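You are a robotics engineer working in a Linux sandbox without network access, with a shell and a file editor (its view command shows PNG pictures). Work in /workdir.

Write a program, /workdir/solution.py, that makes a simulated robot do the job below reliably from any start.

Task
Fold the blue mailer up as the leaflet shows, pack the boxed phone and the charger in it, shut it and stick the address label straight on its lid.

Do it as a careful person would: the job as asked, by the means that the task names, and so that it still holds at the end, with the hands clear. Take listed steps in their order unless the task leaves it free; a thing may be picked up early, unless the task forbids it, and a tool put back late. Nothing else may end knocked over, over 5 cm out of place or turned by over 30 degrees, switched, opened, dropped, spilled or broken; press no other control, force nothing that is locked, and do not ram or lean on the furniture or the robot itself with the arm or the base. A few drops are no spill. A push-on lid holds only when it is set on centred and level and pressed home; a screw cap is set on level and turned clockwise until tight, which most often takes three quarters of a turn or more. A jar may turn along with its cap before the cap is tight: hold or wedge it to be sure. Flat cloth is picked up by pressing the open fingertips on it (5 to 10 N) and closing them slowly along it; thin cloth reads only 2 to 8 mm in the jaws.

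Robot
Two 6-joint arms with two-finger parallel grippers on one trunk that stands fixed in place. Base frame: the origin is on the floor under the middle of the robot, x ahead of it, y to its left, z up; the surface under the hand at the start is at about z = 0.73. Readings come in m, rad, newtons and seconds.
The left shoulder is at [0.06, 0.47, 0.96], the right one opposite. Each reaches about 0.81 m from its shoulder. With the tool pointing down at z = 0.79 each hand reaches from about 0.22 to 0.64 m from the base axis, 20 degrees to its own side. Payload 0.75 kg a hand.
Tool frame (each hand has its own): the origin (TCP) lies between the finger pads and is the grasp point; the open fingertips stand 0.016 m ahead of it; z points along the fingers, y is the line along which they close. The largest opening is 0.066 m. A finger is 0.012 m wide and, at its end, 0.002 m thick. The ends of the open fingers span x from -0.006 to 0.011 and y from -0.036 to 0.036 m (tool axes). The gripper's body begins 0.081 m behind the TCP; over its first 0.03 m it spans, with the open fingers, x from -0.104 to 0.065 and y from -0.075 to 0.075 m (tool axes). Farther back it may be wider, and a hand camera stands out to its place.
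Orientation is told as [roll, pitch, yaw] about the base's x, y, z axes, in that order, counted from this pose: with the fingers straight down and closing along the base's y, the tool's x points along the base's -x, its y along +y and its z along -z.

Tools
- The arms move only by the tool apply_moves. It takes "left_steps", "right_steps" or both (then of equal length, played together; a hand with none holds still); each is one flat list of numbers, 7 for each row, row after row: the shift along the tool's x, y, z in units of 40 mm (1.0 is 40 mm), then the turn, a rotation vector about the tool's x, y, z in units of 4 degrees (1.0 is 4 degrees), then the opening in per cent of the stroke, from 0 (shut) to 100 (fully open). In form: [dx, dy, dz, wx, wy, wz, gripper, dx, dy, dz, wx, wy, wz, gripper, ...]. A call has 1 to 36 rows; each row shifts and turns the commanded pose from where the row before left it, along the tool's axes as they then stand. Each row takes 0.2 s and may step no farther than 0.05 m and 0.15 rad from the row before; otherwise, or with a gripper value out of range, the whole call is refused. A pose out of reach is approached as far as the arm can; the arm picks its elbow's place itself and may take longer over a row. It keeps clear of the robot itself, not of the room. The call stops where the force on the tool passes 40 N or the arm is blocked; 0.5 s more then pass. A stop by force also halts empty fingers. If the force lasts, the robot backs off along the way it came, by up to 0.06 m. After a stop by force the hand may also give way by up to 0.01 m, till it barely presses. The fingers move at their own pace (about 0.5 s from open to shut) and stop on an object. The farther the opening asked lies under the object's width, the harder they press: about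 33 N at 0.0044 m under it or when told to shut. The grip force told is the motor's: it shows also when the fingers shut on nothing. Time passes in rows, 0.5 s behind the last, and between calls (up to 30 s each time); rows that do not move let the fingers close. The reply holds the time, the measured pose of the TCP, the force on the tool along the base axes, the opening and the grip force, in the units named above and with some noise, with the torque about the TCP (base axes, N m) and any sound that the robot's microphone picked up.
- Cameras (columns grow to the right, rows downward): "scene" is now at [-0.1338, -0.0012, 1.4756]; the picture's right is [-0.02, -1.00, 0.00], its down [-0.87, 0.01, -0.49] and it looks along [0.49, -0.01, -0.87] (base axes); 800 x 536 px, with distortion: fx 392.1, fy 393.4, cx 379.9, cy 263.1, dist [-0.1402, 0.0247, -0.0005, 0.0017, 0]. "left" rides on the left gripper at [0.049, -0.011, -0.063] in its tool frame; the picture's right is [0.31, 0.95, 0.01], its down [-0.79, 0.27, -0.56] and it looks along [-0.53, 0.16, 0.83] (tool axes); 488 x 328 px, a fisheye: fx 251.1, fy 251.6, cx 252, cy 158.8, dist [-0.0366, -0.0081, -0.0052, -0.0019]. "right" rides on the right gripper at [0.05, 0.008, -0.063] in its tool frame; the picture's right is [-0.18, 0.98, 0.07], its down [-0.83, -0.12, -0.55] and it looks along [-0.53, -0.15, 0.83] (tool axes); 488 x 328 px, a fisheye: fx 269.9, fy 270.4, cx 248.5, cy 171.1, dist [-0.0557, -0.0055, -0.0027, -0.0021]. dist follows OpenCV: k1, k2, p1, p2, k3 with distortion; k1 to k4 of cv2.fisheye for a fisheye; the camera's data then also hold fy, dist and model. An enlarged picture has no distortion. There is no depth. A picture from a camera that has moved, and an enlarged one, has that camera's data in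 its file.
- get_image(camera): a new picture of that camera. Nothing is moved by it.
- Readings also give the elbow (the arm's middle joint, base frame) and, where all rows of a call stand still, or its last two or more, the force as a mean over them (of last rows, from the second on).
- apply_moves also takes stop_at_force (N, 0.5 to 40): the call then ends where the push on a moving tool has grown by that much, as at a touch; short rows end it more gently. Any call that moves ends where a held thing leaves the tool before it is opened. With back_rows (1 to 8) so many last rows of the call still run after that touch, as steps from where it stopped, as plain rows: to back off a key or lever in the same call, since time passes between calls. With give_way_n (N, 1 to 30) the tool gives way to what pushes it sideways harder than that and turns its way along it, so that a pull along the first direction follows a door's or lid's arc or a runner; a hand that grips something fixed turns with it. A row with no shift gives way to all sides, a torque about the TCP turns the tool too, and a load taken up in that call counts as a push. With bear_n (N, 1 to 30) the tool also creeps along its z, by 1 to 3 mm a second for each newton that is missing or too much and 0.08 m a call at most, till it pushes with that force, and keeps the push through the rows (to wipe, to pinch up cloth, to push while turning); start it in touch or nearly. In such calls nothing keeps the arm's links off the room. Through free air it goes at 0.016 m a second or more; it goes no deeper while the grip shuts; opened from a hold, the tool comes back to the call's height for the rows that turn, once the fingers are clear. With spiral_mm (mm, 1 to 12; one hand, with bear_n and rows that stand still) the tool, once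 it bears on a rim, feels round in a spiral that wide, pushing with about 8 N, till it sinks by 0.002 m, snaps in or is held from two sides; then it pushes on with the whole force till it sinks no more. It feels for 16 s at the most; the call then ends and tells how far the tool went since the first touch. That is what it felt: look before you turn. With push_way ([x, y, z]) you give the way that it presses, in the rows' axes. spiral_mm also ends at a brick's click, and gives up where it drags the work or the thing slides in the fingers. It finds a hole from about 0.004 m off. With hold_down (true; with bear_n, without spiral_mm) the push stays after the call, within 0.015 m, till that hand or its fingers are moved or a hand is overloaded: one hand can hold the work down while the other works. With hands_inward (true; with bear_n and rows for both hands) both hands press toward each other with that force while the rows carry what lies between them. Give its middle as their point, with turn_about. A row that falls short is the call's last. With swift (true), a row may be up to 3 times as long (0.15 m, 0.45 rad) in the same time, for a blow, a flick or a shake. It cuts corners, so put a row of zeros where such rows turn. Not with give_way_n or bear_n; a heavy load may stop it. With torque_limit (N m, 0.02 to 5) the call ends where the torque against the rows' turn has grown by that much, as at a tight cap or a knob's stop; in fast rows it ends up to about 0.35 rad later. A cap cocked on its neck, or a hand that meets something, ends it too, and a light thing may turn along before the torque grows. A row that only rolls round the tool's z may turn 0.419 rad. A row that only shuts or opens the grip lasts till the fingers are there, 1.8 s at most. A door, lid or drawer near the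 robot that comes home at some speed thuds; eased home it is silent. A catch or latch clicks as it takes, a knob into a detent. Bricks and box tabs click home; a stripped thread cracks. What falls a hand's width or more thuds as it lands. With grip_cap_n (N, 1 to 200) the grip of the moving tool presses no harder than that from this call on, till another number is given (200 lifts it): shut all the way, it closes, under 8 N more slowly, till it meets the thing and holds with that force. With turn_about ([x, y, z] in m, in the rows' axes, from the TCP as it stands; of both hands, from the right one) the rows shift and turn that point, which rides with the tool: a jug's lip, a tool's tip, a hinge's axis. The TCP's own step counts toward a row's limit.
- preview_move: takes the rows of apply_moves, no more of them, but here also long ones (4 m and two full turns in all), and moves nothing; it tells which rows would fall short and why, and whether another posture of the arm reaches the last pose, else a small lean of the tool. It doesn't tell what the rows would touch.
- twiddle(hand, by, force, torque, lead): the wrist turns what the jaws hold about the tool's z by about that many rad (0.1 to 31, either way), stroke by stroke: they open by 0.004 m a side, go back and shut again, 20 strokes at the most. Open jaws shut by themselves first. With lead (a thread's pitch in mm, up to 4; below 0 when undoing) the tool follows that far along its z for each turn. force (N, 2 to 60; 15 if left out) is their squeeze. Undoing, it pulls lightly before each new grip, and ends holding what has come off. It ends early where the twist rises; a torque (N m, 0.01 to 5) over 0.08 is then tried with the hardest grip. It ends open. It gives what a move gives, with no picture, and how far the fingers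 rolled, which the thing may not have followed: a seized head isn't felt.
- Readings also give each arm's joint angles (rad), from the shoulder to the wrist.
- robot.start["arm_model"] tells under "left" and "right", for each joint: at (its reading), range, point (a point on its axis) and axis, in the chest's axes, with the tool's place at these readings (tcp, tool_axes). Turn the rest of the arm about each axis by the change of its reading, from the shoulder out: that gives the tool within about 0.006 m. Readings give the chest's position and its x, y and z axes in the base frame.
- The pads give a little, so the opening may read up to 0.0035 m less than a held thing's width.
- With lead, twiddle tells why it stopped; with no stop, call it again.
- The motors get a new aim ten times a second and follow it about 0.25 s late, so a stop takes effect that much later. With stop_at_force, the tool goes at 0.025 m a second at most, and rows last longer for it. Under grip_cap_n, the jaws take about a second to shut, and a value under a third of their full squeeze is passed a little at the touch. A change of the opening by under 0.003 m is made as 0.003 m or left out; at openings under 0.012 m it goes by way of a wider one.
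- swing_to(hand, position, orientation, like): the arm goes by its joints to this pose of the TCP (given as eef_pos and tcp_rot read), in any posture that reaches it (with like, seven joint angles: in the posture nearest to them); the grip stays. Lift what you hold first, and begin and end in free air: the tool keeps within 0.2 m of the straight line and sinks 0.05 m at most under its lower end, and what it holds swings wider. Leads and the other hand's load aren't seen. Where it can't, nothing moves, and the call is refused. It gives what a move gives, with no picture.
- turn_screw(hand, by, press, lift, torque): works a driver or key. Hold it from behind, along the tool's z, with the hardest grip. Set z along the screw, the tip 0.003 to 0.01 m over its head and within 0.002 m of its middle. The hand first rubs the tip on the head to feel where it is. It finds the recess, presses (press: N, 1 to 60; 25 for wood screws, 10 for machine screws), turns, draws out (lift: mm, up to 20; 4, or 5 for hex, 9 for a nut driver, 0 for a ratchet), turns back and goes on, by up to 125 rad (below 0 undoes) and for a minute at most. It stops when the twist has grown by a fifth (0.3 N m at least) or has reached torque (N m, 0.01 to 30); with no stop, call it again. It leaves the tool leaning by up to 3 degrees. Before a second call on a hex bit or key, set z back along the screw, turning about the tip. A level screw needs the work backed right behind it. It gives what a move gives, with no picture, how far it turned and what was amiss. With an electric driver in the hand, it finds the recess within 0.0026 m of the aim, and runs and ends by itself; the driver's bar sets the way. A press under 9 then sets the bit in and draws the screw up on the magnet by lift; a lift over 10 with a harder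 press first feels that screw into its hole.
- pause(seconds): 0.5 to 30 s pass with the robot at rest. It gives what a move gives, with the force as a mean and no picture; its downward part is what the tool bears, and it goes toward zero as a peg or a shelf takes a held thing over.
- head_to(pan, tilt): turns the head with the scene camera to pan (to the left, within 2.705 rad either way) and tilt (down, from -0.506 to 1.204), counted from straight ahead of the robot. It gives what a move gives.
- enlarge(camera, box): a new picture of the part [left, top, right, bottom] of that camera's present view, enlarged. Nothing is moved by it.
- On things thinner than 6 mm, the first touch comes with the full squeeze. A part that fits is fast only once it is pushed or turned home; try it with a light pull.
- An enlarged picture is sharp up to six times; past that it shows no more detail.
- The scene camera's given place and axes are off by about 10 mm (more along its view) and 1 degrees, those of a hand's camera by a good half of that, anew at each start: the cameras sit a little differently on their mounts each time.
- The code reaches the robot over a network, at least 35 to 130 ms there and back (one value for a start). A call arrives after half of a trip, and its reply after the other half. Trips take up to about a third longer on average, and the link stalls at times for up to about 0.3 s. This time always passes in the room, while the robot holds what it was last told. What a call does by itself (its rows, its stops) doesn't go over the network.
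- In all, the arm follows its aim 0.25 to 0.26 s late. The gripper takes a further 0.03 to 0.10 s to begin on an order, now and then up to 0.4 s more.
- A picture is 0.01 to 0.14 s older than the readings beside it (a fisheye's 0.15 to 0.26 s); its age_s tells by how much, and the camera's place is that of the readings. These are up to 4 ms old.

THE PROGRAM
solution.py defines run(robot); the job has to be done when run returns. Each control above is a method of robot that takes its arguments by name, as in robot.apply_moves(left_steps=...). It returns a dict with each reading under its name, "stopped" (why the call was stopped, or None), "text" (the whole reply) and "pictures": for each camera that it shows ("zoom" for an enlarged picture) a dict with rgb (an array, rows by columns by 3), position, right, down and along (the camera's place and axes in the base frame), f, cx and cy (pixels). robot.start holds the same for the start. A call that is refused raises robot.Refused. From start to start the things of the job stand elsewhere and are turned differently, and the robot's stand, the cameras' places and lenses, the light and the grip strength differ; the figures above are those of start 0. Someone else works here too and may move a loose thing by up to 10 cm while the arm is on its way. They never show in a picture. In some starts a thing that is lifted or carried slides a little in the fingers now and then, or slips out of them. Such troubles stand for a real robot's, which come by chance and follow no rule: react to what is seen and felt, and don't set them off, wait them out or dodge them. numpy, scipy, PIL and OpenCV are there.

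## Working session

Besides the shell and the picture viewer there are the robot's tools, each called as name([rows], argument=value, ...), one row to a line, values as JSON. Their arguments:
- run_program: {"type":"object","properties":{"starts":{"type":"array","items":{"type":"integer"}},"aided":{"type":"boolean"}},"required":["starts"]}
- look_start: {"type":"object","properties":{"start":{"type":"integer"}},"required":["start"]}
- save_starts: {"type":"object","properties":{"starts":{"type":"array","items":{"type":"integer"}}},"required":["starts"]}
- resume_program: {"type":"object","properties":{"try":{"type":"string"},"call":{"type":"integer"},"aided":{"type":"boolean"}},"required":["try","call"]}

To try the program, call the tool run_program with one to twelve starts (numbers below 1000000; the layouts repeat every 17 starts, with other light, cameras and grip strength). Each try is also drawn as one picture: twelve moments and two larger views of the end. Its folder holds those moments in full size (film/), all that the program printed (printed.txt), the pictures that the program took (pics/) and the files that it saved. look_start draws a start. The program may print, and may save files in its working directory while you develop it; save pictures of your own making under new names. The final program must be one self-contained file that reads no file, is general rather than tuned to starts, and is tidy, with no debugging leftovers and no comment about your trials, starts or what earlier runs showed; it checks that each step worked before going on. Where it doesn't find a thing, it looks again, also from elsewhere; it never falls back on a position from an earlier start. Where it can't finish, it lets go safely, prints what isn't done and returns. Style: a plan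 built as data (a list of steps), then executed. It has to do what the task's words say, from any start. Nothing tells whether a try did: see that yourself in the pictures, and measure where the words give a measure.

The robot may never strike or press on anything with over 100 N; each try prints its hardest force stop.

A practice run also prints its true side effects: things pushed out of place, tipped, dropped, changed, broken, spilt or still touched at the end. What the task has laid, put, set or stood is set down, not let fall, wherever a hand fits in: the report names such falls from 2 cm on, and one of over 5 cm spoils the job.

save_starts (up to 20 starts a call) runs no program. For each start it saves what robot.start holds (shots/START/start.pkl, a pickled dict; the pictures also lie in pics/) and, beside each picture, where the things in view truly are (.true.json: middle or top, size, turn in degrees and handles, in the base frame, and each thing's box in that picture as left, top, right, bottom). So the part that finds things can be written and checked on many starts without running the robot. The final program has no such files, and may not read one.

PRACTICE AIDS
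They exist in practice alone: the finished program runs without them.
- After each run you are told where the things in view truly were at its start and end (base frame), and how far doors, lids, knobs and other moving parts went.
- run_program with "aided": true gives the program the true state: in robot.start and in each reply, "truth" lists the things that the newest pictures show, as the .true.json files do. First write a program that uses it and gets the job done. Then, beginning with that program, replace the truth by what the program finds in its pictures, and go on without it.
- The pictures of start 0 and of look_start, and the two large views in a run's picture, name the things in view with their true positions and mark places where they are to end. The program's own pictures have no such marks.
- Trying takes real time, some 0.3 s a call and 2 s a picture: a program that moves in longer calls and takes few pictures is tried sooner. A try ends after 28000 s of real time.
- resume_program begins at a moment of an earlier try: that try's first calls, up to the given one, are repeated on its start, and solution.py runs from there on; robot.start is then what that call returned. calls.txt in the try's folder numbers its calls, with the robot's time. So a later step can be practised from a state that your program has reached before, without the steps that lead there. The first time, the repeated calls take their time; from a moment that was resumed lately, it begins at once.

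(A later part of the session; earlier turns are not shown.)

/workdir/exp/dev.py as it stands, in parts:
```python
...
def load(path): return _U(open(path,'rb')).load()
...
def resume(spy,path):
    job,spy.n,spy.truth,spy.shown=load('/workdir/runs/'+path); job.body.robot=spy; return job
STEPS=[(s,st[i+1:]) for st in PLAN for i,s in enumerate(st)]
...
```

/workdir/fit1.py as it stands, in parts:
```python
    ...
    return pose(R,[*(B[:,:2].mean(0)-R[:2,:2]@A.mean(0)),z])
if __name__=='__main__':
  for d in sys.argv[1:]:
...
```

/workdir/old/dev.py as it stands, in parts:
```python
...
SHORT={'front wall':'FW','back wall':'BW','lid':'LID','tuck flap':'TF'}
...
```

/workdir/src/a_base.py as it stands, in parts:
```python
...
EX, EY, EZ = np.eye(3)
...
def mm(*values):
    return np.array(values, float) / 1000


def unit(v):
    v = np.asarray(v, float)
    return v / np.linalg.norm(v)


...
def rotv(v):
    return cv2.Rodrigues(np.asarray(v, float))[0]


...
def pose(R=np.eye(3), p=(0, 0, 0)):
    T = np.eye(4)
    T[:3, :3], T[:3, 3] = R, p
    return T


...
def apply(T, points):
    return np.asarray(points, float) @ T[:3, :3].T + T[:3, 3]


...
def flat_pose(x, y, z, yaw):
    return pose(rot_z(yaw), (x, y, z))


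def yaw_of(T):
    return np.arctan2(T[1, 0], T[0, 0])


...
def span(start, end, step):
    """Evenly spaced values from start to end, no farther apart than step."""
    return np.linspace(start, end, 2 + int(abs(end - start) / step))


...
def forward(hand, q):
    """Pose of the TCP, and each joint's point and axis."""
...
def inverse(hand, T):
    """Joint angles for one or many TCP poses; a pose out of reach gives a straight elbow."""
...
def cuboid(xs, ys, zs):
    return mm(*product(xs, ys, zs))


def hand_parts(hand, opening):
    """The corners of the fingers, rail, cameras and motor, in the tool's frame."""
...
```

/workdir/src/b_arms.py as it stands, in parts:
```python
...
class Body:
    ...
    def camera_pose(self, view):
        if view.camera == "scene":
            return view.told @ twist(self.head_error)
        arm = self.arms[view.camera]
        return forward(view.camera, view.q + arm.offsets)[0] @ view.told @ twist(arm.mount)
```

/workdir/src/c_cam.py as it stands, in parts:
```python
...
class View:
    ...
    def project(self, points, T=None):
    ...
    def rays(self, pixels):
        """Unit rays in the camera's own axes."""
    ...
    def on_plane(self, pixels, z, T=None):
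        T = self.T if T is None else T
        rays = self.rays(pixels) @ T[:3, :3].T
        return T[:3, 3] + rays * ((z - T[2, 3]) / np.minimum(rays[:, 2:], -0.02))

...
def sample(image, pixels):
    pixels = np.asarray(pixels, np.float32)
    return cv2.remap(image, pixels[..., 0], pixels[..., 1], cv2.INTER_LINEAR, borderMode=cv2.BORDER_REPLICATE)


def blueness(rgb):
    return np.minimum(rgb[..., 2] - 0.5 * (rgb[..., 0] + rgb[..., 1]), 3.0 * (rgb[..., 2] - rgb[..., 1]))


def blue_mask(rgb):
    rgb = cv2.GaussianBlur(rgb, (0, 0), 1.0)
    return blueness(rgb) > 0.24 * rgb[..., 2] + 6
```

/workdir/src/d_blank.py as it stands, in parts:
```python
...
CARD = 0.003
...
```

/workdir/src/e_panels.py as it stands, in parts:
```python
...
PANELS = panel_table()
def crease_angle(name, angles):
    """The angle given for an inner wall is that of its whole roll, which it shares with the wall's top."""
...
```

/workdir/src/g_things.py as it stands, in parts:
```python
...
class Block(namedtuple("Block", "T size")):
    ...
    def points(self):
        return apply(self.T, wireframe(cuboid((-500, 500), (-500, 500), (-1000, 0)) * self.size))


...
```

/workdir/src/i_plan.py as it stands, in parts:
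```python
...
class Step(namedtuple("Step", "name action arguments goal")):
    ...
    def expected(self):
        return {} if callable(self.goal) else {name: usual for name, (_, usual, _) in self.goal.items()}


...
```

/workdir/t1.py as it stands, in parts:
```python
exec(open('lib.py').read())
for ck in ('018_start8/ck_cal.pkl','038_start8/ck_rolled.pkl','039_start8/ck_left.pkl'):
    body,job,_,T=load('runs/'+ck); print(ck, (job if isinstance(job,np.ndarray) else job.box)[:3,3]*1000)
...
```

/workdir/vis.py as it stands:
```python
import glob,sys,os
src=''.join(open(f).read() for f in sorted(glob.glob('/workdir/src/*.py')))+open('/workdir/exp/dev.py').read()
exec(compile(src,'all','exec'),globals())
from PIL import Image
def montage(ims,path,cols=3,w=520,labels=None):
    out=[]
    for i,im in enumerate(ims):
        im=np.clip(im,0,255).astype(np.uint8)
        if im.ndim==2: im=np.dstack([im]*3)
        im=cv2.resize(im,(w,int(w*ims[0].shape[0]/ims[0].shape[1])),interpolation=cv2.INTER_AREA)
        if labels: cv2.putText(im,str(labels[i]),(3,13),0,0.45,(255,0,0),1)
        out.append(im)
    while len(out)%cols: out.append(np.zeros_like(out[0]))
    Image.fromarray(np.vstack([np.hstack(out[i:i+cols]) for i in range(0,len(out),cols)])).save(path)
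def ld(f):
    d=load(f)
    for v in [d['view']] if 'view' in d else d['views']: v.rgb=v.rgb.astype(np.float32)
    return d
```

View /workdir/pics/m.png

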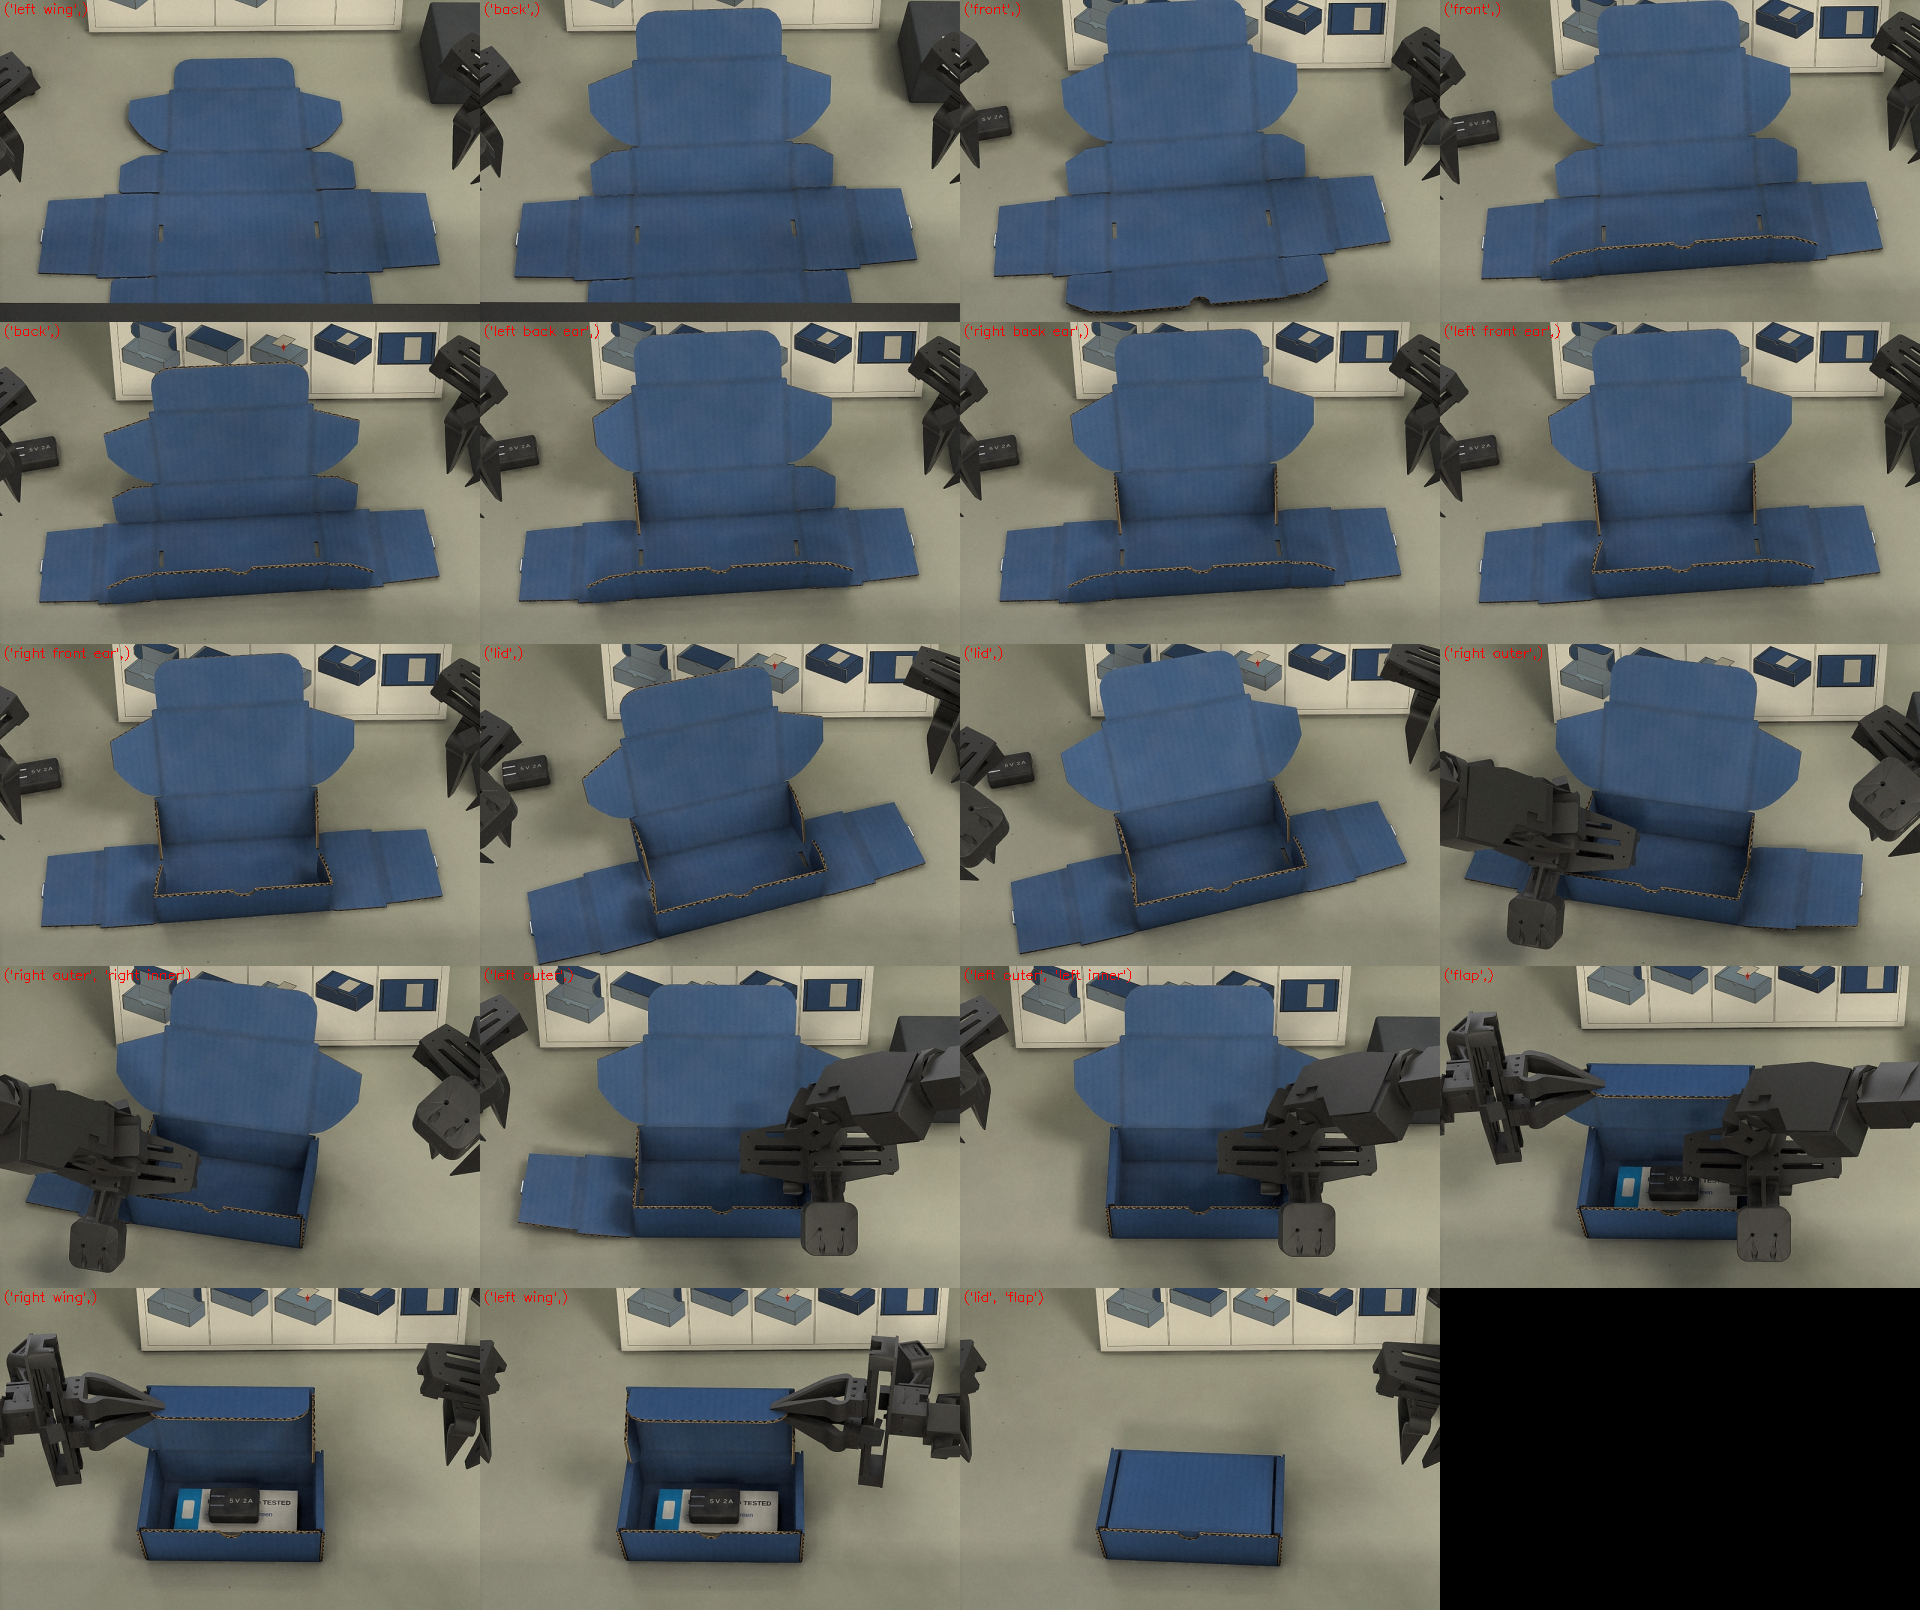

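```bash
cd /workdir && cat > src/f_track.py <<'EOF'


# Following the mailer in the scene camera's pictures

def crease_range(name):
    ranges = {"ear": (-25, 135), "inner": (-15, 183), "outer": (-1, 93), "lid": (-70, 93), "wing": (-30, 130),
              "flap": (-30, 130)}
    return ranges.get(name.split()[-1], (-1, 120))


CREASES = [name for name in PANELS if name != "floor" and not name.endswith("top")]


def panel_at(points):
    """The number of the panel at places of the flat blank, -1 for none."""
    cells = np.clip(np.round(points[..., :2] * 2000 + 600), 0, 1199).astype(int)
    return PANEL_MAP[cells[..., 1], cells[..., 0]]


def panel_rims():
    """A map of the panels, and points round each panel with its number and the way out of it."""
    panel_map, rows = np.full((1200, 1200), -1, np.int16), []
    for number, (*_, corners) in enumerate(PANELS.values()):
        cv2.fillPoly(panel_map, [np.round(corners * 2000 + 600).astype(np.int32)], number)
        sense = np.sign(cv2.contourArea(np.float32(corners), oriented=True))
        for a, b in zip(corners, np.roll(corners, -1, 0)):
            n = max(1, round(np.linalg.norm(b - a) / 0.005))
            rows += [(number, [*a + (b - a) * (i + 0.5) / n, CARD / 2], sense * np.cross([*unit(b - a), 0], EZ))
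                     for i in range(n)]
    return panel_map, *map(np.array, zip(*rows))


PANEL_MAP, EDGE_PANEL, EDGE, EDGE_OUT = panel_rims()
EDGE_IS_CUT = panel_at(EDGE + 0.001 * EDGE_OUT) < 0


def disc(radius):
    return cv2.getStructuringElement(cv2.MORPH_ELLIPSE, (2 * radius + 1,) * 2)


def distance_to(mask):
    return cv2.distanceTransform(np.uint8(mask == 0), cv2.DIST_L2, cv2.DIST_MASK_PRECISE)


def lookup(image, pixels):
    return ndimage.map_coordinates(image, pixels.T[::-1], order=1, mode="nearest")


class Shape:
    """The mailer in one state (x and y in mm, then its turn and the creases in degrees), as a camera would see it."""

    def __init__(self, state, table, view):
        self.view, self.angles = view, dict(zip(CREASES, state[3:]))
        poses = {"floor": flat_pose(*state[:2] / 1000, table, np.radians(state[2]))}
        for name, (parent, pivot, axis, _) in list(PANELS.items())[1:]:
            R = rotv(axis * np.radians(crease_angle(name, self.angles)))
            poses[name] = poses[parent] @ pose(R, pivot - R @ pivot)
        self.poses = np.array(list(poses.values()))
        self.eyes = np.einsum("pij,pi->pj", self.poses[:, :3, :3], view.T[:3, 3] - self.poses[:, :3, 3])
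        self.facing = np.sign(self.eyes[:, 2] - CARD / 2) * CARD / 2

    def edge_points(self, chosen, on_face=False):
        T, lift = self.poses[EDGE_PANEL[chosen]], on_face * self.facing[EDGE_PANEL[chosen], None] * EZ
        return np.einsum("nij,nj->ni", T[:, :3, :3], EDGE[chosen] + lift) + T[:, :3, 3]

    def silhouette(self, scale=1):
        image = np.zeros(self.view.size[::-1] // scale, np.uint8)
        faces = [corners @ T[:3, :2].T + T[:3, 2] * (CARD / 2 + z) + T[:3, 3]
                 for (*_, corners), T, z in zip(PANELS.values(), self.poses, self.facing)]
        pixels = np.round(((self.view.project(np.vstack(faces)) + 0.5) / scale - 0.5) * 16).astype(np.int32)
        for face in np.split(pixels, np.cumsum([len(face) for face in faces[:-1]])):
            cv2.fillPoly(image, [face], 1, shift=4)
        return image

    def outline(self):
        """The edge points that lie on the silhouette's border."""
        inner = cv2.erode(cv2.dilate(self.silhouette(), disc(6)), disc(8))
        return np.flatnonzero(lookup(np.float32(inner), self.view.project(self.edge_points(slice(None), True))) < 0.5)

    def cuts(self):
        """The points of cut edges that face the camera with no panel in between."""
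        sight = self.eyes[EDGE_PANEL] - EDGE
        chosen = np.flatnonzero(EDGE_IS_CUT & ((sight * EDGE_OUT).sum(1) > 0.3 * np.linalg.norm(sight, axis=1)))
        local = (self.edge_points(chosen) - self.poses[:, None, :3, 3]) @ self.poses[:, :3, :3]
        sight = self.eyes[:, None] - local
        share = (CARD / 2 - local[..., 2:]) / sight[..., 2:]
        hidden = (share[..., 0] > 0.003) & (panel_at(local + share * sight) == np.arange(len(PANELS))[:, None])
        return chosen[~hidden.any(0)]


class Tracker:
    """Fits the mailer's state to the blue in one picture and to the thin brown lines of its cut edges."""

    def __init__(self, view, table, hidden, other_blue):
        self.view, self.table = view, table
        blue = np.uint8(blue_mask(view.rgb))
        card = cv2.morphologyEx(blue, cv2.MORPH_CLOSE, disc(6))
        card = cv2.morphologyEx(card, cv2.MORPH_OPEN, disc(2))
        hidden = (hidden | ndimage.binary_fill_holes(card)) & (card == 0)
        unknown = np.pad((hidden | other_blue & (card > 0))[1:-1, 1:-1], 1, constant_values=True)
        self.card = np.float32(2.0 * card - 1) * ~unknown
        self.clear = distance_to(unknown)
        self.to_outline = cv2.GaussianBlur(distance_to(card) - distance_to(1 - card) + card - 0.5, (0, 0), 1)
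        warmth = cv2.GaussianBlur(view.rgb[..., 0] - 0.8 * view.rgb[..., 2], (0, 0), 1.5)
        lines = (cv2.morphologyEx(warmth, cv2.MORPH_TOPHAT, disc(7)) > 12) & (warmth > 0) & (self.to_outline < -2)
        self.to_cut = cv2.GaussianBlur(distance_to(lines) - distance_to(~lines), (0, 0), 1.5) + 2.5
        self.cut = (np.exp(-(self.to_cut / 6) ** 2) - 0.4) * (self.to_outline < -4) * (self.clear > 3)
        self.coarse = cv2.resize(self.card, tuple(view.size // 2), interpolation=cv2.INTER_AREA)

    def shape(self, state):
        return Shape(state, self.table, self.view)

    def score(self, state):
        shape = self.shape(state)
        cuts = self.view.project(shape.edge_points(shape.cuts()))
        return 4 * np.vdot(self.coarse, np.float32(shape.silhouette(2))) + 60 * lookup(self.cut, cuts).sum()

    def search(self, state):
        """The state with the mailer pushed and turned to where its silhouette fits best."""
        card = np.pad(cv2.resize(self.card, tuple(self.view.size // 4), interpolation=cv2.INTER_AREA), 50)
        middle, trials = np.array([*state[:2] / 1000, self.table]), [state]
        for yaw in range(-32, 33, 4):
            trial = state + yaw * np.eye(len(state))[2]
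            fit = cv2.matchTemplate(card, np.float32(self.shape(trial).silhouette(4)), cv2.TM_CCORR)
            shift = 4 * (np.array(cv2.minMaxLoc(fit)[3]) - 50)
            trial[:2] = 1000 * self.view.on_plane(self.view.project(middle) + shift, self.table)[0, :2]
            trials.append(trial)
        return max(trials, key=self.score)

    def scan(self, state, name, expected, spread):
        """The state with one crease at the angle that fits best."""
        i = 3 + CREASES.index(name)
        trials = [np.r_[state[:i], angle, state[i + 1:]] for angle in (state[i], *span(*crease_range(name), 5))]
        return max(trials, key=lambda trial: self.score(trial) - self.surprise(trial, expected, spread))

    @staticmethod
    def surprise(state, expected, spread):
        return 40 * np.log1p(((state - expected) / spread) ** 2).sum()

    def refine(self, state, expected, spread, tolerances):
        def errors(x):
            shape = self.shape(x)
            off = np.r_[lookup(self.to_outline, self.view.project(shape.edge_points(outline, True))),
                        lookup(self.to_cut, self.view.project(shape.edge_points(cuts)))]
            return np.r_[off / np.hypot(1, off / tolerance), 3 * (x - expected) / spread]

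        low, high = np.array([(-np.inf, np.inf)] * 3 + [crease_range(name) for name in CREASES]).T
        for tolerance in tolerances:
            shape = self.shape(state)
            outline, cuts = shape.outline(), shape.cuts()
            pixels = self.view.project(shape.edge_points(outline, True))
            outline = outline[lookup(self.clear, pixels) > 2 + np.abs(lookup(self.to_outline, pixels))]
            cuts = np.setdiff1d(cuts[lookup(self.cut, self.view.project(shape.edge_points(cuts))) != 0], outline)
            state = least_squares(errors, np.clip(state, low + 0.1, high - 0.1), bounds=(low, high), max_nfev=8).x
        return state

    def fit(self, expected, changed):
        spread = np.array([20, 20, 8] + [25 if name in changed else 6 for name in CREASES])
        state = self.search(expected)
        for names, tolerances in ((changed, (8, 4)), (CREASES, (5, 2.5, 1.5))):
            for name in names:
                state = self.scan(state, name, expected, spread)
            state = self.refine(state, expected, np.hypot(spread, state - expected), tolerances)
        return state

    def misfit(self, state):
        """The share of the card that a state doesn't account for."""
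        wrong = np.uint8(self.card * (2.0 * self.shape(state).silhouette() - 1) < 0)
        return cv2.morphologyEx(wrong, cv2.MORPH_OPEN, disc(3)).sum() / max(1, (self.card > 0).sum())
EOF
cat > tr1.py <<'EOF'
exec(open('/workdir/vis.py').read())
import json
def robot_solids(hand,T,opening):
    _,pts,_=forward(hand,inverse(hand,T)); ball=np.vstack([cuboid((-36,36),(-36,36),(-36,36)),0.06*np.eye(3),-0.06*np.eye(3)])
    return [*apply(T,hand_parts(hand,opening)),*[np.vstack([a+ball,b+ball]) for a,b in ((pts[0],pts[2]),(pts[2],pts[3]),(pts[3],apply(T,mm(0,0,-150))))]]
def hidden_of(view,hands):
    im=np.zeros(view.size[::-1],np.uint8)
    for s in [cuboid((100,196),(-400,400),(833,))]+[s for h,(T,o) in hands.items() for s in robot_solids(h,T,o)]:
        cv2.fillConvexPoly(im,cv2.convexHull(np.int32(view.project(s))),1)
    return cv2.dilate(im,disc(12))>0
def other_blue(run,view,cache={}):
    if run not in cache:
        job=load(run+'/ck_cal.pkl')[0]; w=job.wide; w.T=job.body.camera_pose(w)
        fs=sorted(glob.glob(run+'/pics/*_scene.png')); w.rgb=np.float32(Image.open(fs[-1] if len(fs)<3 else fs[1] if fs[0].endswith('000_scene.png') else fs[0]).convert('RGB'))
        sil=Shape(np.r_[job.box[:2,3]*1000,np.degrees(yaw_of(job.box)),np.zeros(14)],job.box[2,3],w).silhouette()
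        m=(blueness(w.rgb)>0.1*w.rgb[...,2]+4)&(cv2.dilate(sil,disc(3))==0)
        cache[run]=(w,cv2.dilate(np.uint8(m),disc(1)))
    w,m=cache[run]
    g=np.stack(np.meshgrid(np.arange(0,view.size[0],2)+.5,np.arange(0,view.size[1],2)+.5),-1)
    px=w.project(apply(view.T,view.rays(g))).reshape(g.shape)
    return cv2.resize(sample(m,px),tuple(view.size))>0
def st(box,a): return np.r_[box[:2,3]*1000,np.degrees(yaw_of(box)),[a.get(n,np.nan) for n in CREASES]]
def draw(t,x):
    im=t.view.rgb.copy(); im[t.card==0]=im[t.card==0]*0.6+[60,0,60]; im[t.to_cut<2.5]=[255,160,0]; sh=t.shape(x)
    for p in t.view.project(sh.edge_points(sh.outline(),True)): cv2.circle(im,tuple(np.int32(p*16)),24,(0,255,0),-1,cv2.LINE_AA,4)
    for p in t.view.project(sh.edge_points(sh.cuts())): cv2.circle(im,tuple(np.int32(p*16)),24,(255,0,0),-1,cv2.LINE_AA,4)
    return im
if __name__=='__main__':
    run='/workdir/runs/'+sys.argv[1]; pick=sys.argv[2:]; ims=[]; labs=[]; mine=None
    print(' '*22+' '.join('%7s'%n for n in ['x','y','yaw']+[SHORT[n] for n in CREASES]))
    for f in sorted(glob.glob(run+'/see_*.pkl')):
        if pick and f[-7:-4] not in pick: continue
        d=ld(f); v=d['view']; t0=time.time(); e=st(d['box'],d['angles'])
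        t=Tracker(v,d['box'][2,3],hidden_of(v,d['hands']),other_blue(run,v))
        x=t.fit(e,d['names']); tr=st(d['B'] if d['B'] is not None else np.full((4,4),np.nan),d['A'])
        print(f[-7:-4],'%6s %.1fs m%.3f'%(''.join(SHORT[n] for n in d['names']),time.time()-t0,t.misfit(x)),' '.join(('%4.0f'%a)+('%+3.0f'%(a-b) if b==b else '   ') for a,b in zip(x,tr)))
        ims.append(draw(t,x)); labs.append(f[-7:-4])
    montage(ims,'/workdir/pics/m.png',*((2,800) if len(ims)<5 else (5,400)),labs)
EOF
ls runs/059_start8/pics/*_scene.png | head -4; python3 tr1.py 059_start8
```

```text
runs/059_start8/pics/000_scene.png
runs/059_start8/pics/004_scene.png
runs/059_start8/pics/302_scene.png
runs/059_start8/pics/307_scene.png
                            x       y     yaw       F       B       L       T     lfe     lbe      lo      li      lw     rfe     rbe      ro      ri      rw
047        0.7s m0.000  339 +2    2 +1    6 -1    0 +0   -1 -1   -1       1       0 +0   -6 -6   -1 -1   -5 -5    2       1 +1   -5 -5   -1 -1    0 +0   -1   
054        0.7s m0.000  316 +2    0 +1    2 -0    0 +0   -1 -1   -1 -1    1      -0 -0   -9 -9   -0 -0   -6 -6   -0 -0    0 +0   -4 -4   -1 -1    0 -0   -0   
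067     lw 0.7s m0.000  314 +1   -1 +1    1 -0    0 +0   -0 -0   -1 -1    0      -0 -0   -4 -4   -1 -1   -1 -1   18      -0 -0   -4 -4   -1 -1   -1 -1    0 +0
084      B 0.8s m0.003  314 +2    0 +0    2 -1    0 -1   62 +5  -21-22   27      -0       3 +3   -1 -2   -2 -3    3 +0   -0 -0    0 +0   -1 -1   -0 -0    0 +0
091        0.7s m0.001  371 -1   29 -0    0 -0    6 +5   38-15   15+15   -0       3 +2   -1 -2    0 +0   -1 -1    3 -0    1       0 +0   -1 -1   -1 -1    0 +0
103      F 0.7s m0.000  382 +0   33 -1    6 -0   15 +3   44 -6   -1 +0   -0       2 +2   17+17   -1 -1   -0 +0    3 +0    3 +2   24+24   -1 -1    1 -1   -0   
115      F 0.7s m0.000  387 +2   33 -1    5 -0   84 -1   44 -6   -1 +0    0      -3 +2   -3 -3   -1 -1    0 +1    4      -4 +0   -6 -6   -1 -1   -1 -3    0 +0
133      B 0.8s m0.000  387 +4   35 -0    4 -0   83 -2   83 +1    3 +2   -1      -5 -1    4      -1 -1   -0 +0   -1 -2   -5 -1    6 +8   -1 -1   -0 -2    1 +1
145    lbe 0.8s m0.005  387 +3   36 +0    4 -1   83 -2   64 +2    0 +0    5      -5 -1   96      -1 -1   -5 -4   39 +5   -4 -0   11+12   -0 -0    1 -1   -7 -7
156    rbe 0.8s m0.011  388 +3   35 +0    4 -1   83 -2   64 +1   -0 +1    7      -5 -1   96 +1   -1 -1   -4 -4   31 +6   -4 -0  105      -1 -1    0 -2   -5 -6
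167    lfe 0.8s m0.011  388 +3   36 -1    5 -0   83 -2   66 +3    0 +1    2     102 +2   94 -0   -1 -1    0 +1   29 +4   -5 -1   98      -1 -1    2 +0  -10-10
178    rfe 0.7s m0.010  387 +3   36 +0    5 -0   84 -1   66 +2    0 +1    1      99 +2   96      -1 -1   -3 -3   30 +4   99 +1   96 -0   -1 -1    0 -1   -7 -8
185        0.7s m0.008  384 +3   37 +0   13 -0   84 -2   67 +1    0 +2    4      99 +2   95 +1   -1 -1   -4 -4   30 +5   99 +2   98      -1 -1    1 -1   -5 -5
200      L 0.7s m0.006  380 +3   37 -0   17 -0   83 -1   70 -2   11 +6   -0      98 +1   95 +0   -0 -1   -4 -4   24 +2   89 +2   92      -1 -1    1 -1   -1 -1
220      L 0.7s m0.007  382 +3   38 -1   15 -0   83 -1   81 +3  -44 -8    0      98 +1   95      -1 -1   -0 +0   13 +2   90 +3   89 +2   -1 -1    0 -1   -8 -8
228        0.7s m0.009  391 +3   50 -0  -11 -0   84 -1   76 +0  -43 -6   -0     101 +4   97      -0 -1   -4 -4    6 -5   86 -0   87 +0   -1 -1    3 +1  -12-13
250     ro 0.8s m0.008  394 +4   52 +1  -10 -0   82 -2   93 +6  -47-15    6      90 +0   89 -0   -0 -0    1 +1   11 -0   87      87       7       2 +0   10   
270   rori 0.8s m0.004  395 +4   54 +2  -10 -0   87 -2   92 +5  -42 -9  -14      90 +0   89 -0    0 -0   -0 -0   35+24   89      89      89     144       6 -1
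278        0.7s m0.017  393 +3  -25 -3   -0 -0   87 -1   89 +1  -28 +5  -26      90      89       1      -0       0-11   89 -0   89 -0   89 -1  180 +0    8 +0
286     lo 0.8s m0.017  393 +3  -28 -2   -0 -0   87 -1   88 +0  -29 +4  -29      90      91       7       3 +2   12      89 -0   89 -0   90 +0  180 +0    8 +0
306   loli 0.8s m0.000  394 +3  -29 -2   -0 -0   87 -2   90 +1  -31 +2  -29      90      89      88     181 +2   11 -1   89 -0   89 -0   90 +1  180 +0    8 +0
309        0.8s m0.004  386 +3   -6 -3   -0 -0   88 -2   90 +1  -28 +5    0      90      89      88 -2  181       8 -4   89 -0   89 -0   90 +1  180 +0    8 +0
327        0.7s m0.000  385 +3   -2 -1    0 -0   88 -1   94 +5  -52-18   12      90 +0   89 -1   90 +0  181 +1   10 -1   89 -0   89      91 +1  179 -0    9 +1
344        0.8s m0.002  385 +3   -1 +0   -0 -1   88 -1   95 +6  -50-16   -0      90 +0   89 -1   90 +1  181 +1   17 +6   89 -0   89      90 +0  179 -0    7 +0
350        0.8s m0.087  365 +3   62 -3   -1 -1   88 -2   91 +2  -31 +3   -1      90      89      88     181 +1    8 -4   89 -0   89 -0   90 +0  179 -2    8 +0
359      T 0.8s m0.147  365 +3   62 -4   -1 -1   88 -2   92 +1   -1 +1   75 -3   90      89      88     181      -0 +0   89      89 -0   90 +0  179 -2    8 +0
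369     rw 0.8s m0.013  365 +4   67 +2   -1 -0   88 -2   92 +1   -2 +1   75 -2   90 +0   89 -1   93 +3  180 +1   -4 -4   89      89      87     179      86 -3
381     lw 0.8s m0.013  364 +4   63 -3   -1 -0   88 -2   92 +1   -1 +1   76 -3   90      89      88     181      92 +0   89 -0   89 -0   92 +3  179 -0   91 +2
408     LT 0.8s m0.003  363 +4   63 -1   -3 -0   88 -2   94 +3   90 +1   91      90 +0   89      91 +1  180 +1   91 +0   89 -0   89 -0   91 +2  179 -0   89 +0
437        0.7s m0.008  362 +3   62 -2   -3 -0   88 -2   94 +3   88 -4   89      90 +0   89 -1   89 -0  181 +1   91 +0   89 -0   89 -0   91 +1  179 +0   89 +0
```

```bash
cd /workdir && python3 tr1.py 059_start8 091 103 327 359 >/dev/null
```

```text
(no output)
```

View /workdir/pics/m.png

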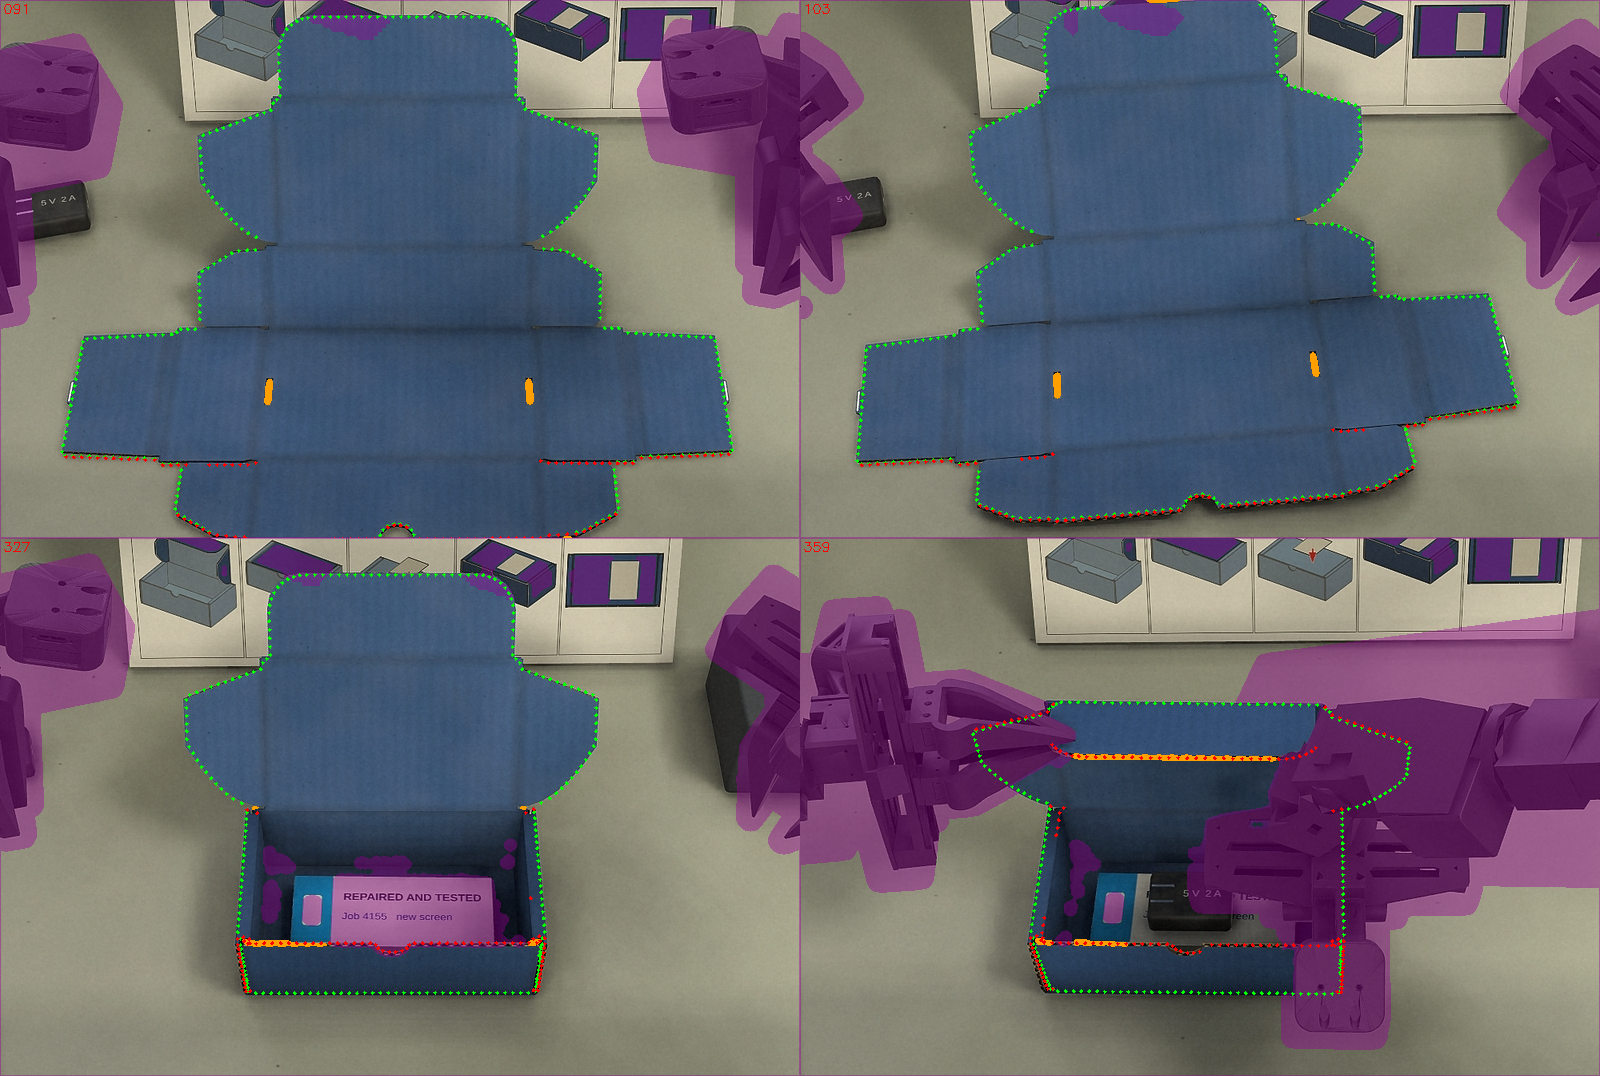

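```bash
cd /workdir && ./ed <<'EOF'
sub('f','''        blue = np.uint8(blue_mask(view.rgb))
        card = cv2.morphologyEx(blue, cv2.MORPH_CLOSE, disc(6))
        card = cv2.morphologyEx(card, cv2.MORPH_OPEN, disc(2))
        hidden = (hidden | ndimage.binary_fill_holes(card)) & (card == 0)
''','''        blue, level = np.uint8(blue_mask(view.rgb)), blueness(cv2.GaussianBlur(view.rgb, (0, 0), 1))
        blue |= cv2.dilate(blue, disc(2)) & (2 * level > cv2.dilate(level, disc(4)) + cv2.erode(level, disc(4)))
        blue &= cv2.erode(blue, disc(2)) | (2 * level > cv2.dilate(level, disc(4)) + cv2.erode(level, disc(4)))
        card = cv2.morphologyEx(cv2.morphologyEx(blue, cv2.MORPH_CLOSE, disc(6)), cv2.MORPH_OPEN, disc(2))
        dark = np.uint8(view.rgb.max(2) < 0.55 * np.median(view.rgb[..., 2][card > 0]))
        enclosed = ndimage.binary_fill_holes(card | cv2.morphologyEx(dark, cv2.MORPH_OPEN, disc(4)) & ~hidden)
        hidden = (hidden | enclosed) & (card == 0)
''')
sub('f','''        spread = np.array([20, 20, 8] + [25 if name in changed else 6 for name in CREASES])''','''        spread = np.array([20, 20, 8] + [25 if name in changed else 5 if abs(angle) > 5 else 1
                                         for name, angle in zip(CREASES, expected[3:])])''')
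sub('tr1.py','''def hidden_of(view,hands):''','''def hidden_of(view,hands,box):''')
sub('tr1.py','''(833,))]+''','''(833,)),apply(box,cuboid((-35,35),(-70,70),(10,35)))]+''')
sub('tr1.py','''hidden_of(v,d['hands'])''','''hidden_of(v,d['hands'],d['box'])''')
EOF
python3 tr1.py 059_start8; python3 tr1.py 059_start13
```

```text
                            x       y     yaw       F       B       L       T     lfe     lbe      lo      li      lw     rfe     rbe      ro      ri      rw
047        0.7s m0.001  338 +1    2 -0    7 -0    0 +0    0 +0   -1      -0      -0 -0   -0 -0    0 +0    0 +0    0       0 +0   -1 -1    0 +0    0 +0   -0   
054        0.8s m0.000  314 +1   -1 +0    2 -0   -0 -0    0 +0   -0 -0   -0       0 +0   -0 -0    0 +0    0 -0    0 +0   -0 -0   -0 -0    0 +0    0 -0    0   
067     lw 0.7s m0.000  314 +1   -2 +0    1 -1   -0 -0   -0 -0   -0 -0    0      -0 -0    0 -0    0 +0    0 -0   11      -0 -0   -0 -0   -0 -0    0 +0    0 +0
084      B 0.7s m0.000  313 +1    0 +0    3 -0    0 -1   56 -1    2 +0    3       0       0 +0    1 -0    0 -0    3 +0    0 -0    0 +0    0 +0    0 -0   -0 -0
091        0.8s m0.000  372 +0   29 -0   -0 -0    1 +0   52 -1    0 +0    0       0 -1    0 +0    1 +1   -0 -0    3 +0    0       0 +0    1 +1   -0 -0    0 +0
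103      F 0.7s m0.002  382 +1   33 -1    5 -0   13 +1   49 -1   -1 +0   -0       1 +0    0 +0    0 -0   -0 +0    3 +0    2 +1   -0 -0    1 +1    1 -1    0   
115      F 0.7s m0.001  386 +1   33 -1    5 -0   85 +0   50 -1   -1 -0   -0      -4 -0    0 +0   -0 -0   -0 +0    3      -4 +0    0 +0    0 +0    1 -1   -0 -0
133      B 0.7s m0.002  385 +2   35 -0    4 -0   84 +0   82 +0    2 +1    0      -4 -0   -1       0 -0   -0 +0    1 -0   -4 -0   -0 +1   -0 -1    2 -0   -0 -0
145    lbe 0.7s m0.002  385 +1   35 -1    4 -0   85 +0   62 +0   -0 -0    3      -4 +0   94      -0 -0    0 +0   35 +1   -4 -0   -1 +0   -0 -0    2 -0    0 +0
156    rbe 0.8s m0.002  386 +1   35 -0    4 -0   85 +0   62 -0   -0 +0    3      -4 -0   95 +0   -0 -0    0 +0   26 +1   -4 -0   96      -0 -0    2 -0   -0 -0
167    lfe 0.8s m0.002  386 +1   36 -1    5 -0   85 +0   63 +0   -0 +0    3     101 +1   95 +0   -0 -0    0 +0   26 +1   -4 -0   97      -0 -1    2 -0    0 -0
178    rfe 0.8s m0.002  385 +1   36 -0    5 -0   85 +0   64 +0   -0 +1    3      98 +1   95      -0 -0    0 +0   26 +1   99 +2   97 +0   -0 -0    2 -0    0 -0
185        0.7s m0.005  382 +1   37 -0   13 -0   85 -0   66 -0   -0 +1    2      98 +1   95 +1   -1 -1    0 +1   26 +1   99 +1   97      -0 -0    2 +0   -0 -0
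200      L 0.8s m0.002  378 +1   36 -1   17 -0   85 +1   71 -1    7 +3    0      99 +2   95 +0   -0 -0   -0 +0   22 +0   88 +2   91      -0 -0    2 -0    0 +0
220      L 0.7s m0.003  381 +2   38 -1   15 -0   85 +1   78 +0  -39 -3    0      97 -0   96      -0 -1    0 +0   -8-19   88 +2   88 +1   -0 -0    2 +0    0 -0
228        0.7s m0.005  390 +2   50 -1  -11 -0   85 +1   76 +0  -38 -2   -0      99 +2   96      -0 -0    0 +0   11 -1   87 +1   88 +1   -0 -0    2 +0    0 +0
250     ro 0.8s m0.004  392 +2   50 -1  -10 -0   84 -0   88 +1  -32 +1    0      90 +0   89 -0    0 +0   -0 -0   11 -0   88      89      10       2 +0    8   
270   rori 0.8s m0.004  393 +2   52 +0  -10 -0   88 -0   89 +2  -36 -4    2      90 +0   89 -0    0 -1    0 -0   12 +1   89      89      90     130       6 -1
278        0.7s m0.004  391 +2  -23 -1   -0 -0   89 +0   88 -0  -31 +2    0      89      90       1       0      12 +1   89 -0   89 -0   89 -1  180 +0    8 +0
286     lo 0.8s m0.004  391 +1  -26 -0   -0 -0   89 +0   88 +0  -32 +1    0      90      90       7       2 +0   11      89 -0   89 -0   90 +0  180 +0    8 +0
306   loli 0.8s m0.001  393 +1  -28 -1    0 +0   89 -0   90 +1  -32 +1   -0      90      89      88     113-66    7 -4   89 -0   89 -0   90 +1  180 +0    8 +0
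309        0.7s m0.002  384 +2   -4 -2   -0 -0   89 -0   89 +0  -31 +2   -0      90      89      88 -2  110       7 -4   89 -0   89 -0   90 +1  180 +0    8 +0
327        0.7s m0.002  383 +2   -2 -1   -0 -1   89 -0   90 +1  -34 -0    0      90 +0   89 -1   89 -1  181 +1   10 -1   89 -0   89      89 -0  179 -0   -2 -9
344        0.7s m0.002  383 +1   -2 -0   -0 -1   89 +0   90 +1  -35 -1    0      90 +0   89 -1   89 -0  181 +1   12 +0   89 +0   89      89 -0  179 -0    0 -7
350        0.7s m0.001  364 +2   64 -1   -1 -1   89 -0   90 +1  -34 +0    0      90      89      89     180 +1    9 -2   89 -0   89 -0   90 +0  179 -2    8 +0
359      T 0.8s m0.002  363 +2   62 -3   -1 -0   89 +0   91 +0   -2 +0   78 +0   90      89      87     110      -0 +0   89      89 -0   90 +0  179 -2    8 +0
369     rw 0.8s m0.006  364 +2   67 +2   -1 -0   89 -0   91 +0   -2 +0   78 -0   90 +0   89 -1   91 +2  181 +1   -1 -0   89      91      87     179      89 -0
381     lw 0.8s m0.004  363 +2   65 -0   -1 -1   89 -0   92 +1   -2 -0   79 +0   90      89      89     181      93 +1   89 -0   89 -0   89 -1  179 -0   90 +1
408     LT 0.8s m0.001  361 +2   62 -2   -3 -0   89 -0   92 +1   91 +3   91      90 +0   89      88 -1  180 +1   91 +0   90 +0   89 -0   91 +2  179 -0   89 +0
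437        0.7s m0.009  361 +2   61 -3   -3 -0   89 -0   92 +1   91 +0   89      90 +0   89 -1   87 -2  180 +1   91 +0   89 -0   89 -0   91 +1  179 -0   89 +0
                            x       y     yaw       F       B       L       T     lfe     lbe      lo      li      lw     rfe     rbe      ro      ri      rw
056        0.8s m0.001  327 -5  -89 -2   -7 -1    0 +0    0 +0   -0 -0   -0       0 +0    0 +0    0 +0   -0 -0    0 +0   -0 -0   -0 -0    0 +0    0 +0   -0   
063        0.7s m0.001  306 -5  -45 -2    1 -1    0 +0    0 +0   -0 -0   -0       0 +0    0 +0    0 +0    0 -0   -0       0 +0    0 +0    0 +0    0 -0   -0 -0
075     lw 0.7s m0.000  307 -5  -48 -2    0 -1    0 +0   -0 -0    0 +0   -0      -0 -0   -0 -0    0 +0    0 -0    8       0 +0    0 +0    0 +0    0 -0   -0 -0
092      B 0.8s m0.001  303 -5  -45 -2    2 -1    0 +0   49 -2   10 +3    0       0 -1    0 +0    1 -0    0 -0    5 -1    0       0 +0    0 +0   -0 -0   -0 -0
099        0.7s m0.000  370 -5  -48 -3    3 -1    0 +0   47 -1    8 +2    1       1 +0    0 -0    1 +1   -0 -0    6 -0    0       0 +0    0 +0   -0 -0   -0 -0
110      F 0.7s m0.000  356 -5  -45 -3    5 -0    1 +1   47 -2    8 +2    2       1       0 -0    0 +0    0 -0    6 +0   -0 -0    0 +0    0 +0    0 -0   -0 -0
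117        0.7s m0.001  371 -6  -44 -3    5 -1    0 +0   46 -2    8 +2    0       1       0 -0    0 +0    0 -0    6 -0    0 +0    0 +0    0 +0    0 -0    0 +0
128      F 0.7s m0.000  357 -5  -41 -3    6 -1    1 +1   46 -2    8 +2    0       1       0 -0    0 +0    0 -0    6 +0   -0 -0    0 +0    0 +0    0 -0   -0 -0
135        0.7s m0.000  373 -5  -42 -3    6 -0   -0 -0   46 -2    8 +2    0       1       0 +0    0 +0    0 -0    6 -0    0 +0    0 +0    0 +0    0 -0   -0 -0
146      F 0.7s m0.000  369 -5  -40 -3    6 -1    4 +1   46 -1    7 +1    0       1       0 -0    0 +0    0 -0    6 +0    0 +0    0 +0    0 +0    0 -0   -0 -0
159      F 0.7s m0.000  411 -5  -11 -4    8 -1   13 +0   44 -1    5 +0    0       1 +0    0 +0    0 -0    0 +0    7 +1    0 +0    0 +0    1 +0    2 +0    0   
166        0.6s m0.000  382 -5  -17 -3    4 -1   13 +1   44 -1    5 +0    0       1 +0   -0 -0    1 +1   -0 -0    6 +1    0 +0    0 +0    0 +0    2 -0    0   
178      F 0.7s m0.000  386 -5  -16 -3    4 -0   87 +0   45 -1    5 +0    0     -11 -0    0 +0    0 +0    0 -0    9     -11 -0    0 +0    0 +0    1 -1   -0 -0
196      B 0.8s m0.001  382 -5  -16 -3    0 -1   86 +0   81 -1    7 +1    0     -11 -0   -1       1 +0   -0 -0    3 -0  -11 -0    0 +1    0 +0    2 +0    0 +0
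208    lbe 0.8s m0.002  382 -5  -15 -3    0 -1   87 +1   61 -1    7 +2    0     -11 -0   97       1 +1   -0 -1    3 +0  -11 -0   -1 +0    0 +0    2 +0    0 +0
219    rbe 0.8s m0.003  382 -5  -17 -3   -0 -0   87 +1   60 -2   11 +4   -0     -11 -0   97       1 +1   -0 -0    3 +0  -11 -0  102 +1    0 +0    1 -0   33 -0
230    lfe 0.8s m0.003  386 -5  -17 -3    0 -1   87 +1   62 -1    9 +2    0     102 +1   97       1 +1   -0 -0    3 +0  -11 -1  102 +1    0 -0    2 +0   33 +0
241    rfe 0.8s m0.006  390 -5  -15 -4    1 -1   88 +0   64 -1    9 +2    0      89 +1   96 +1    1 +0   -0 -0    3 +0  102 +1  102       0 +0    2 +0   33 +0
248        0.8s m0.000  381 -5  -13 -3   13 -1   87 +0   66 -1    9 +2    0      88 +1   97 +1    0 -0    0 -0    3 +0  101 +1  101       0 +0    2 +0   33 +0
268      L 0.8s m0.001  383 -5  -12 -3   13 -1   87 +1   78 +0  -35 -1    0      88 +1   97      -0 -0    0 -0    2 -0   91 +1   90 +1    0 +0    1 -0   34 +1
276        0.8s m0.002  378 -4   51 -4   -8 -1   88 +0   76 -0  -34 +1   -0      88 +2   97       0 +0    0 -0    2 -0   91 +0   90 +1    1 +0    2 +1   33 +1
298     ro 0.8s m0.002  384 -4   53 -4   -7 -1   87 +0   88 -0  -32 +1    3      88 -1   89 -0    0 -0   -0 -0    2 +0   91      91       9       2 +1   21   
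318   rori 0.8s m0.000  385 -3   54 -4   -6 -0   88 -0   88 +0  -33 +0    0      88 -1   89 -1    0 -1    0 -0    2 -0   90      89      88 -1  160      21 +2
326        0.7s m0.000  384 -4  -23 -4   -0 -1   89 +0   87 -1  -32 +2    2      89      90       0       0 +0    2 -0   90 +1   89 +0   89 -0  180 -0   20 -0
334     lo 0.8s m0.000  385 -5  -26 -3   -1 -1   89 +0   88 -0  -32 +1   -0      89      91       9       2 +1    2 +0   90 +1   89 -0   89 -1  182 +2   19 -0
354   loli 0.8s m0.000  384 -4  -27 -4    0 -0   89 +0   89 -0  -34 +0   -0      89      89      89     115       2 +0   90 +1   89 -0   89 -0  180 -0   20 -0
357        0.7s m0.000  371 -4  -13 -4   -1 -0   89 +0   89 +0  -33 +1    0      89      89      88     180       2 +0   90 +1   89 -0   89 -1  180 -0   20 -0
368        0.8s m0.000  372 -4  -13 -4   -1 -1   89 -0   89 +0  -32 +2  -24      89 +0   89 -0   89 -1  180 +1    2 +0   90 +1   89 -0   89 -0  180 +1   22 +2
387        0.8s m0.024  378 -4   -9 -4    6 -0   89 +0   89 +0  -35 +0    5      89 +0   89 -0   89 -1  180 +1    2 +0   90 +1   89      89 -0  180 +1   22 +2
399        0.8s m0.000  378 -4   -9 -4    6 -0   89 +0   90 +1  -36 -0    0      89 +0   89 -0   89 -1  180 +1   -3 -5   90 +1   89      89 -0  180 +1   21 +1
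413        0.8s m0.000  378 -4   -9 -4    6 -0   89 +0   90 +1  -36 -1    0      89 +0   89      89 -1  180 +1   -2 -4   90 +1   89 +0   89 -0  180 +1   20 +0
```

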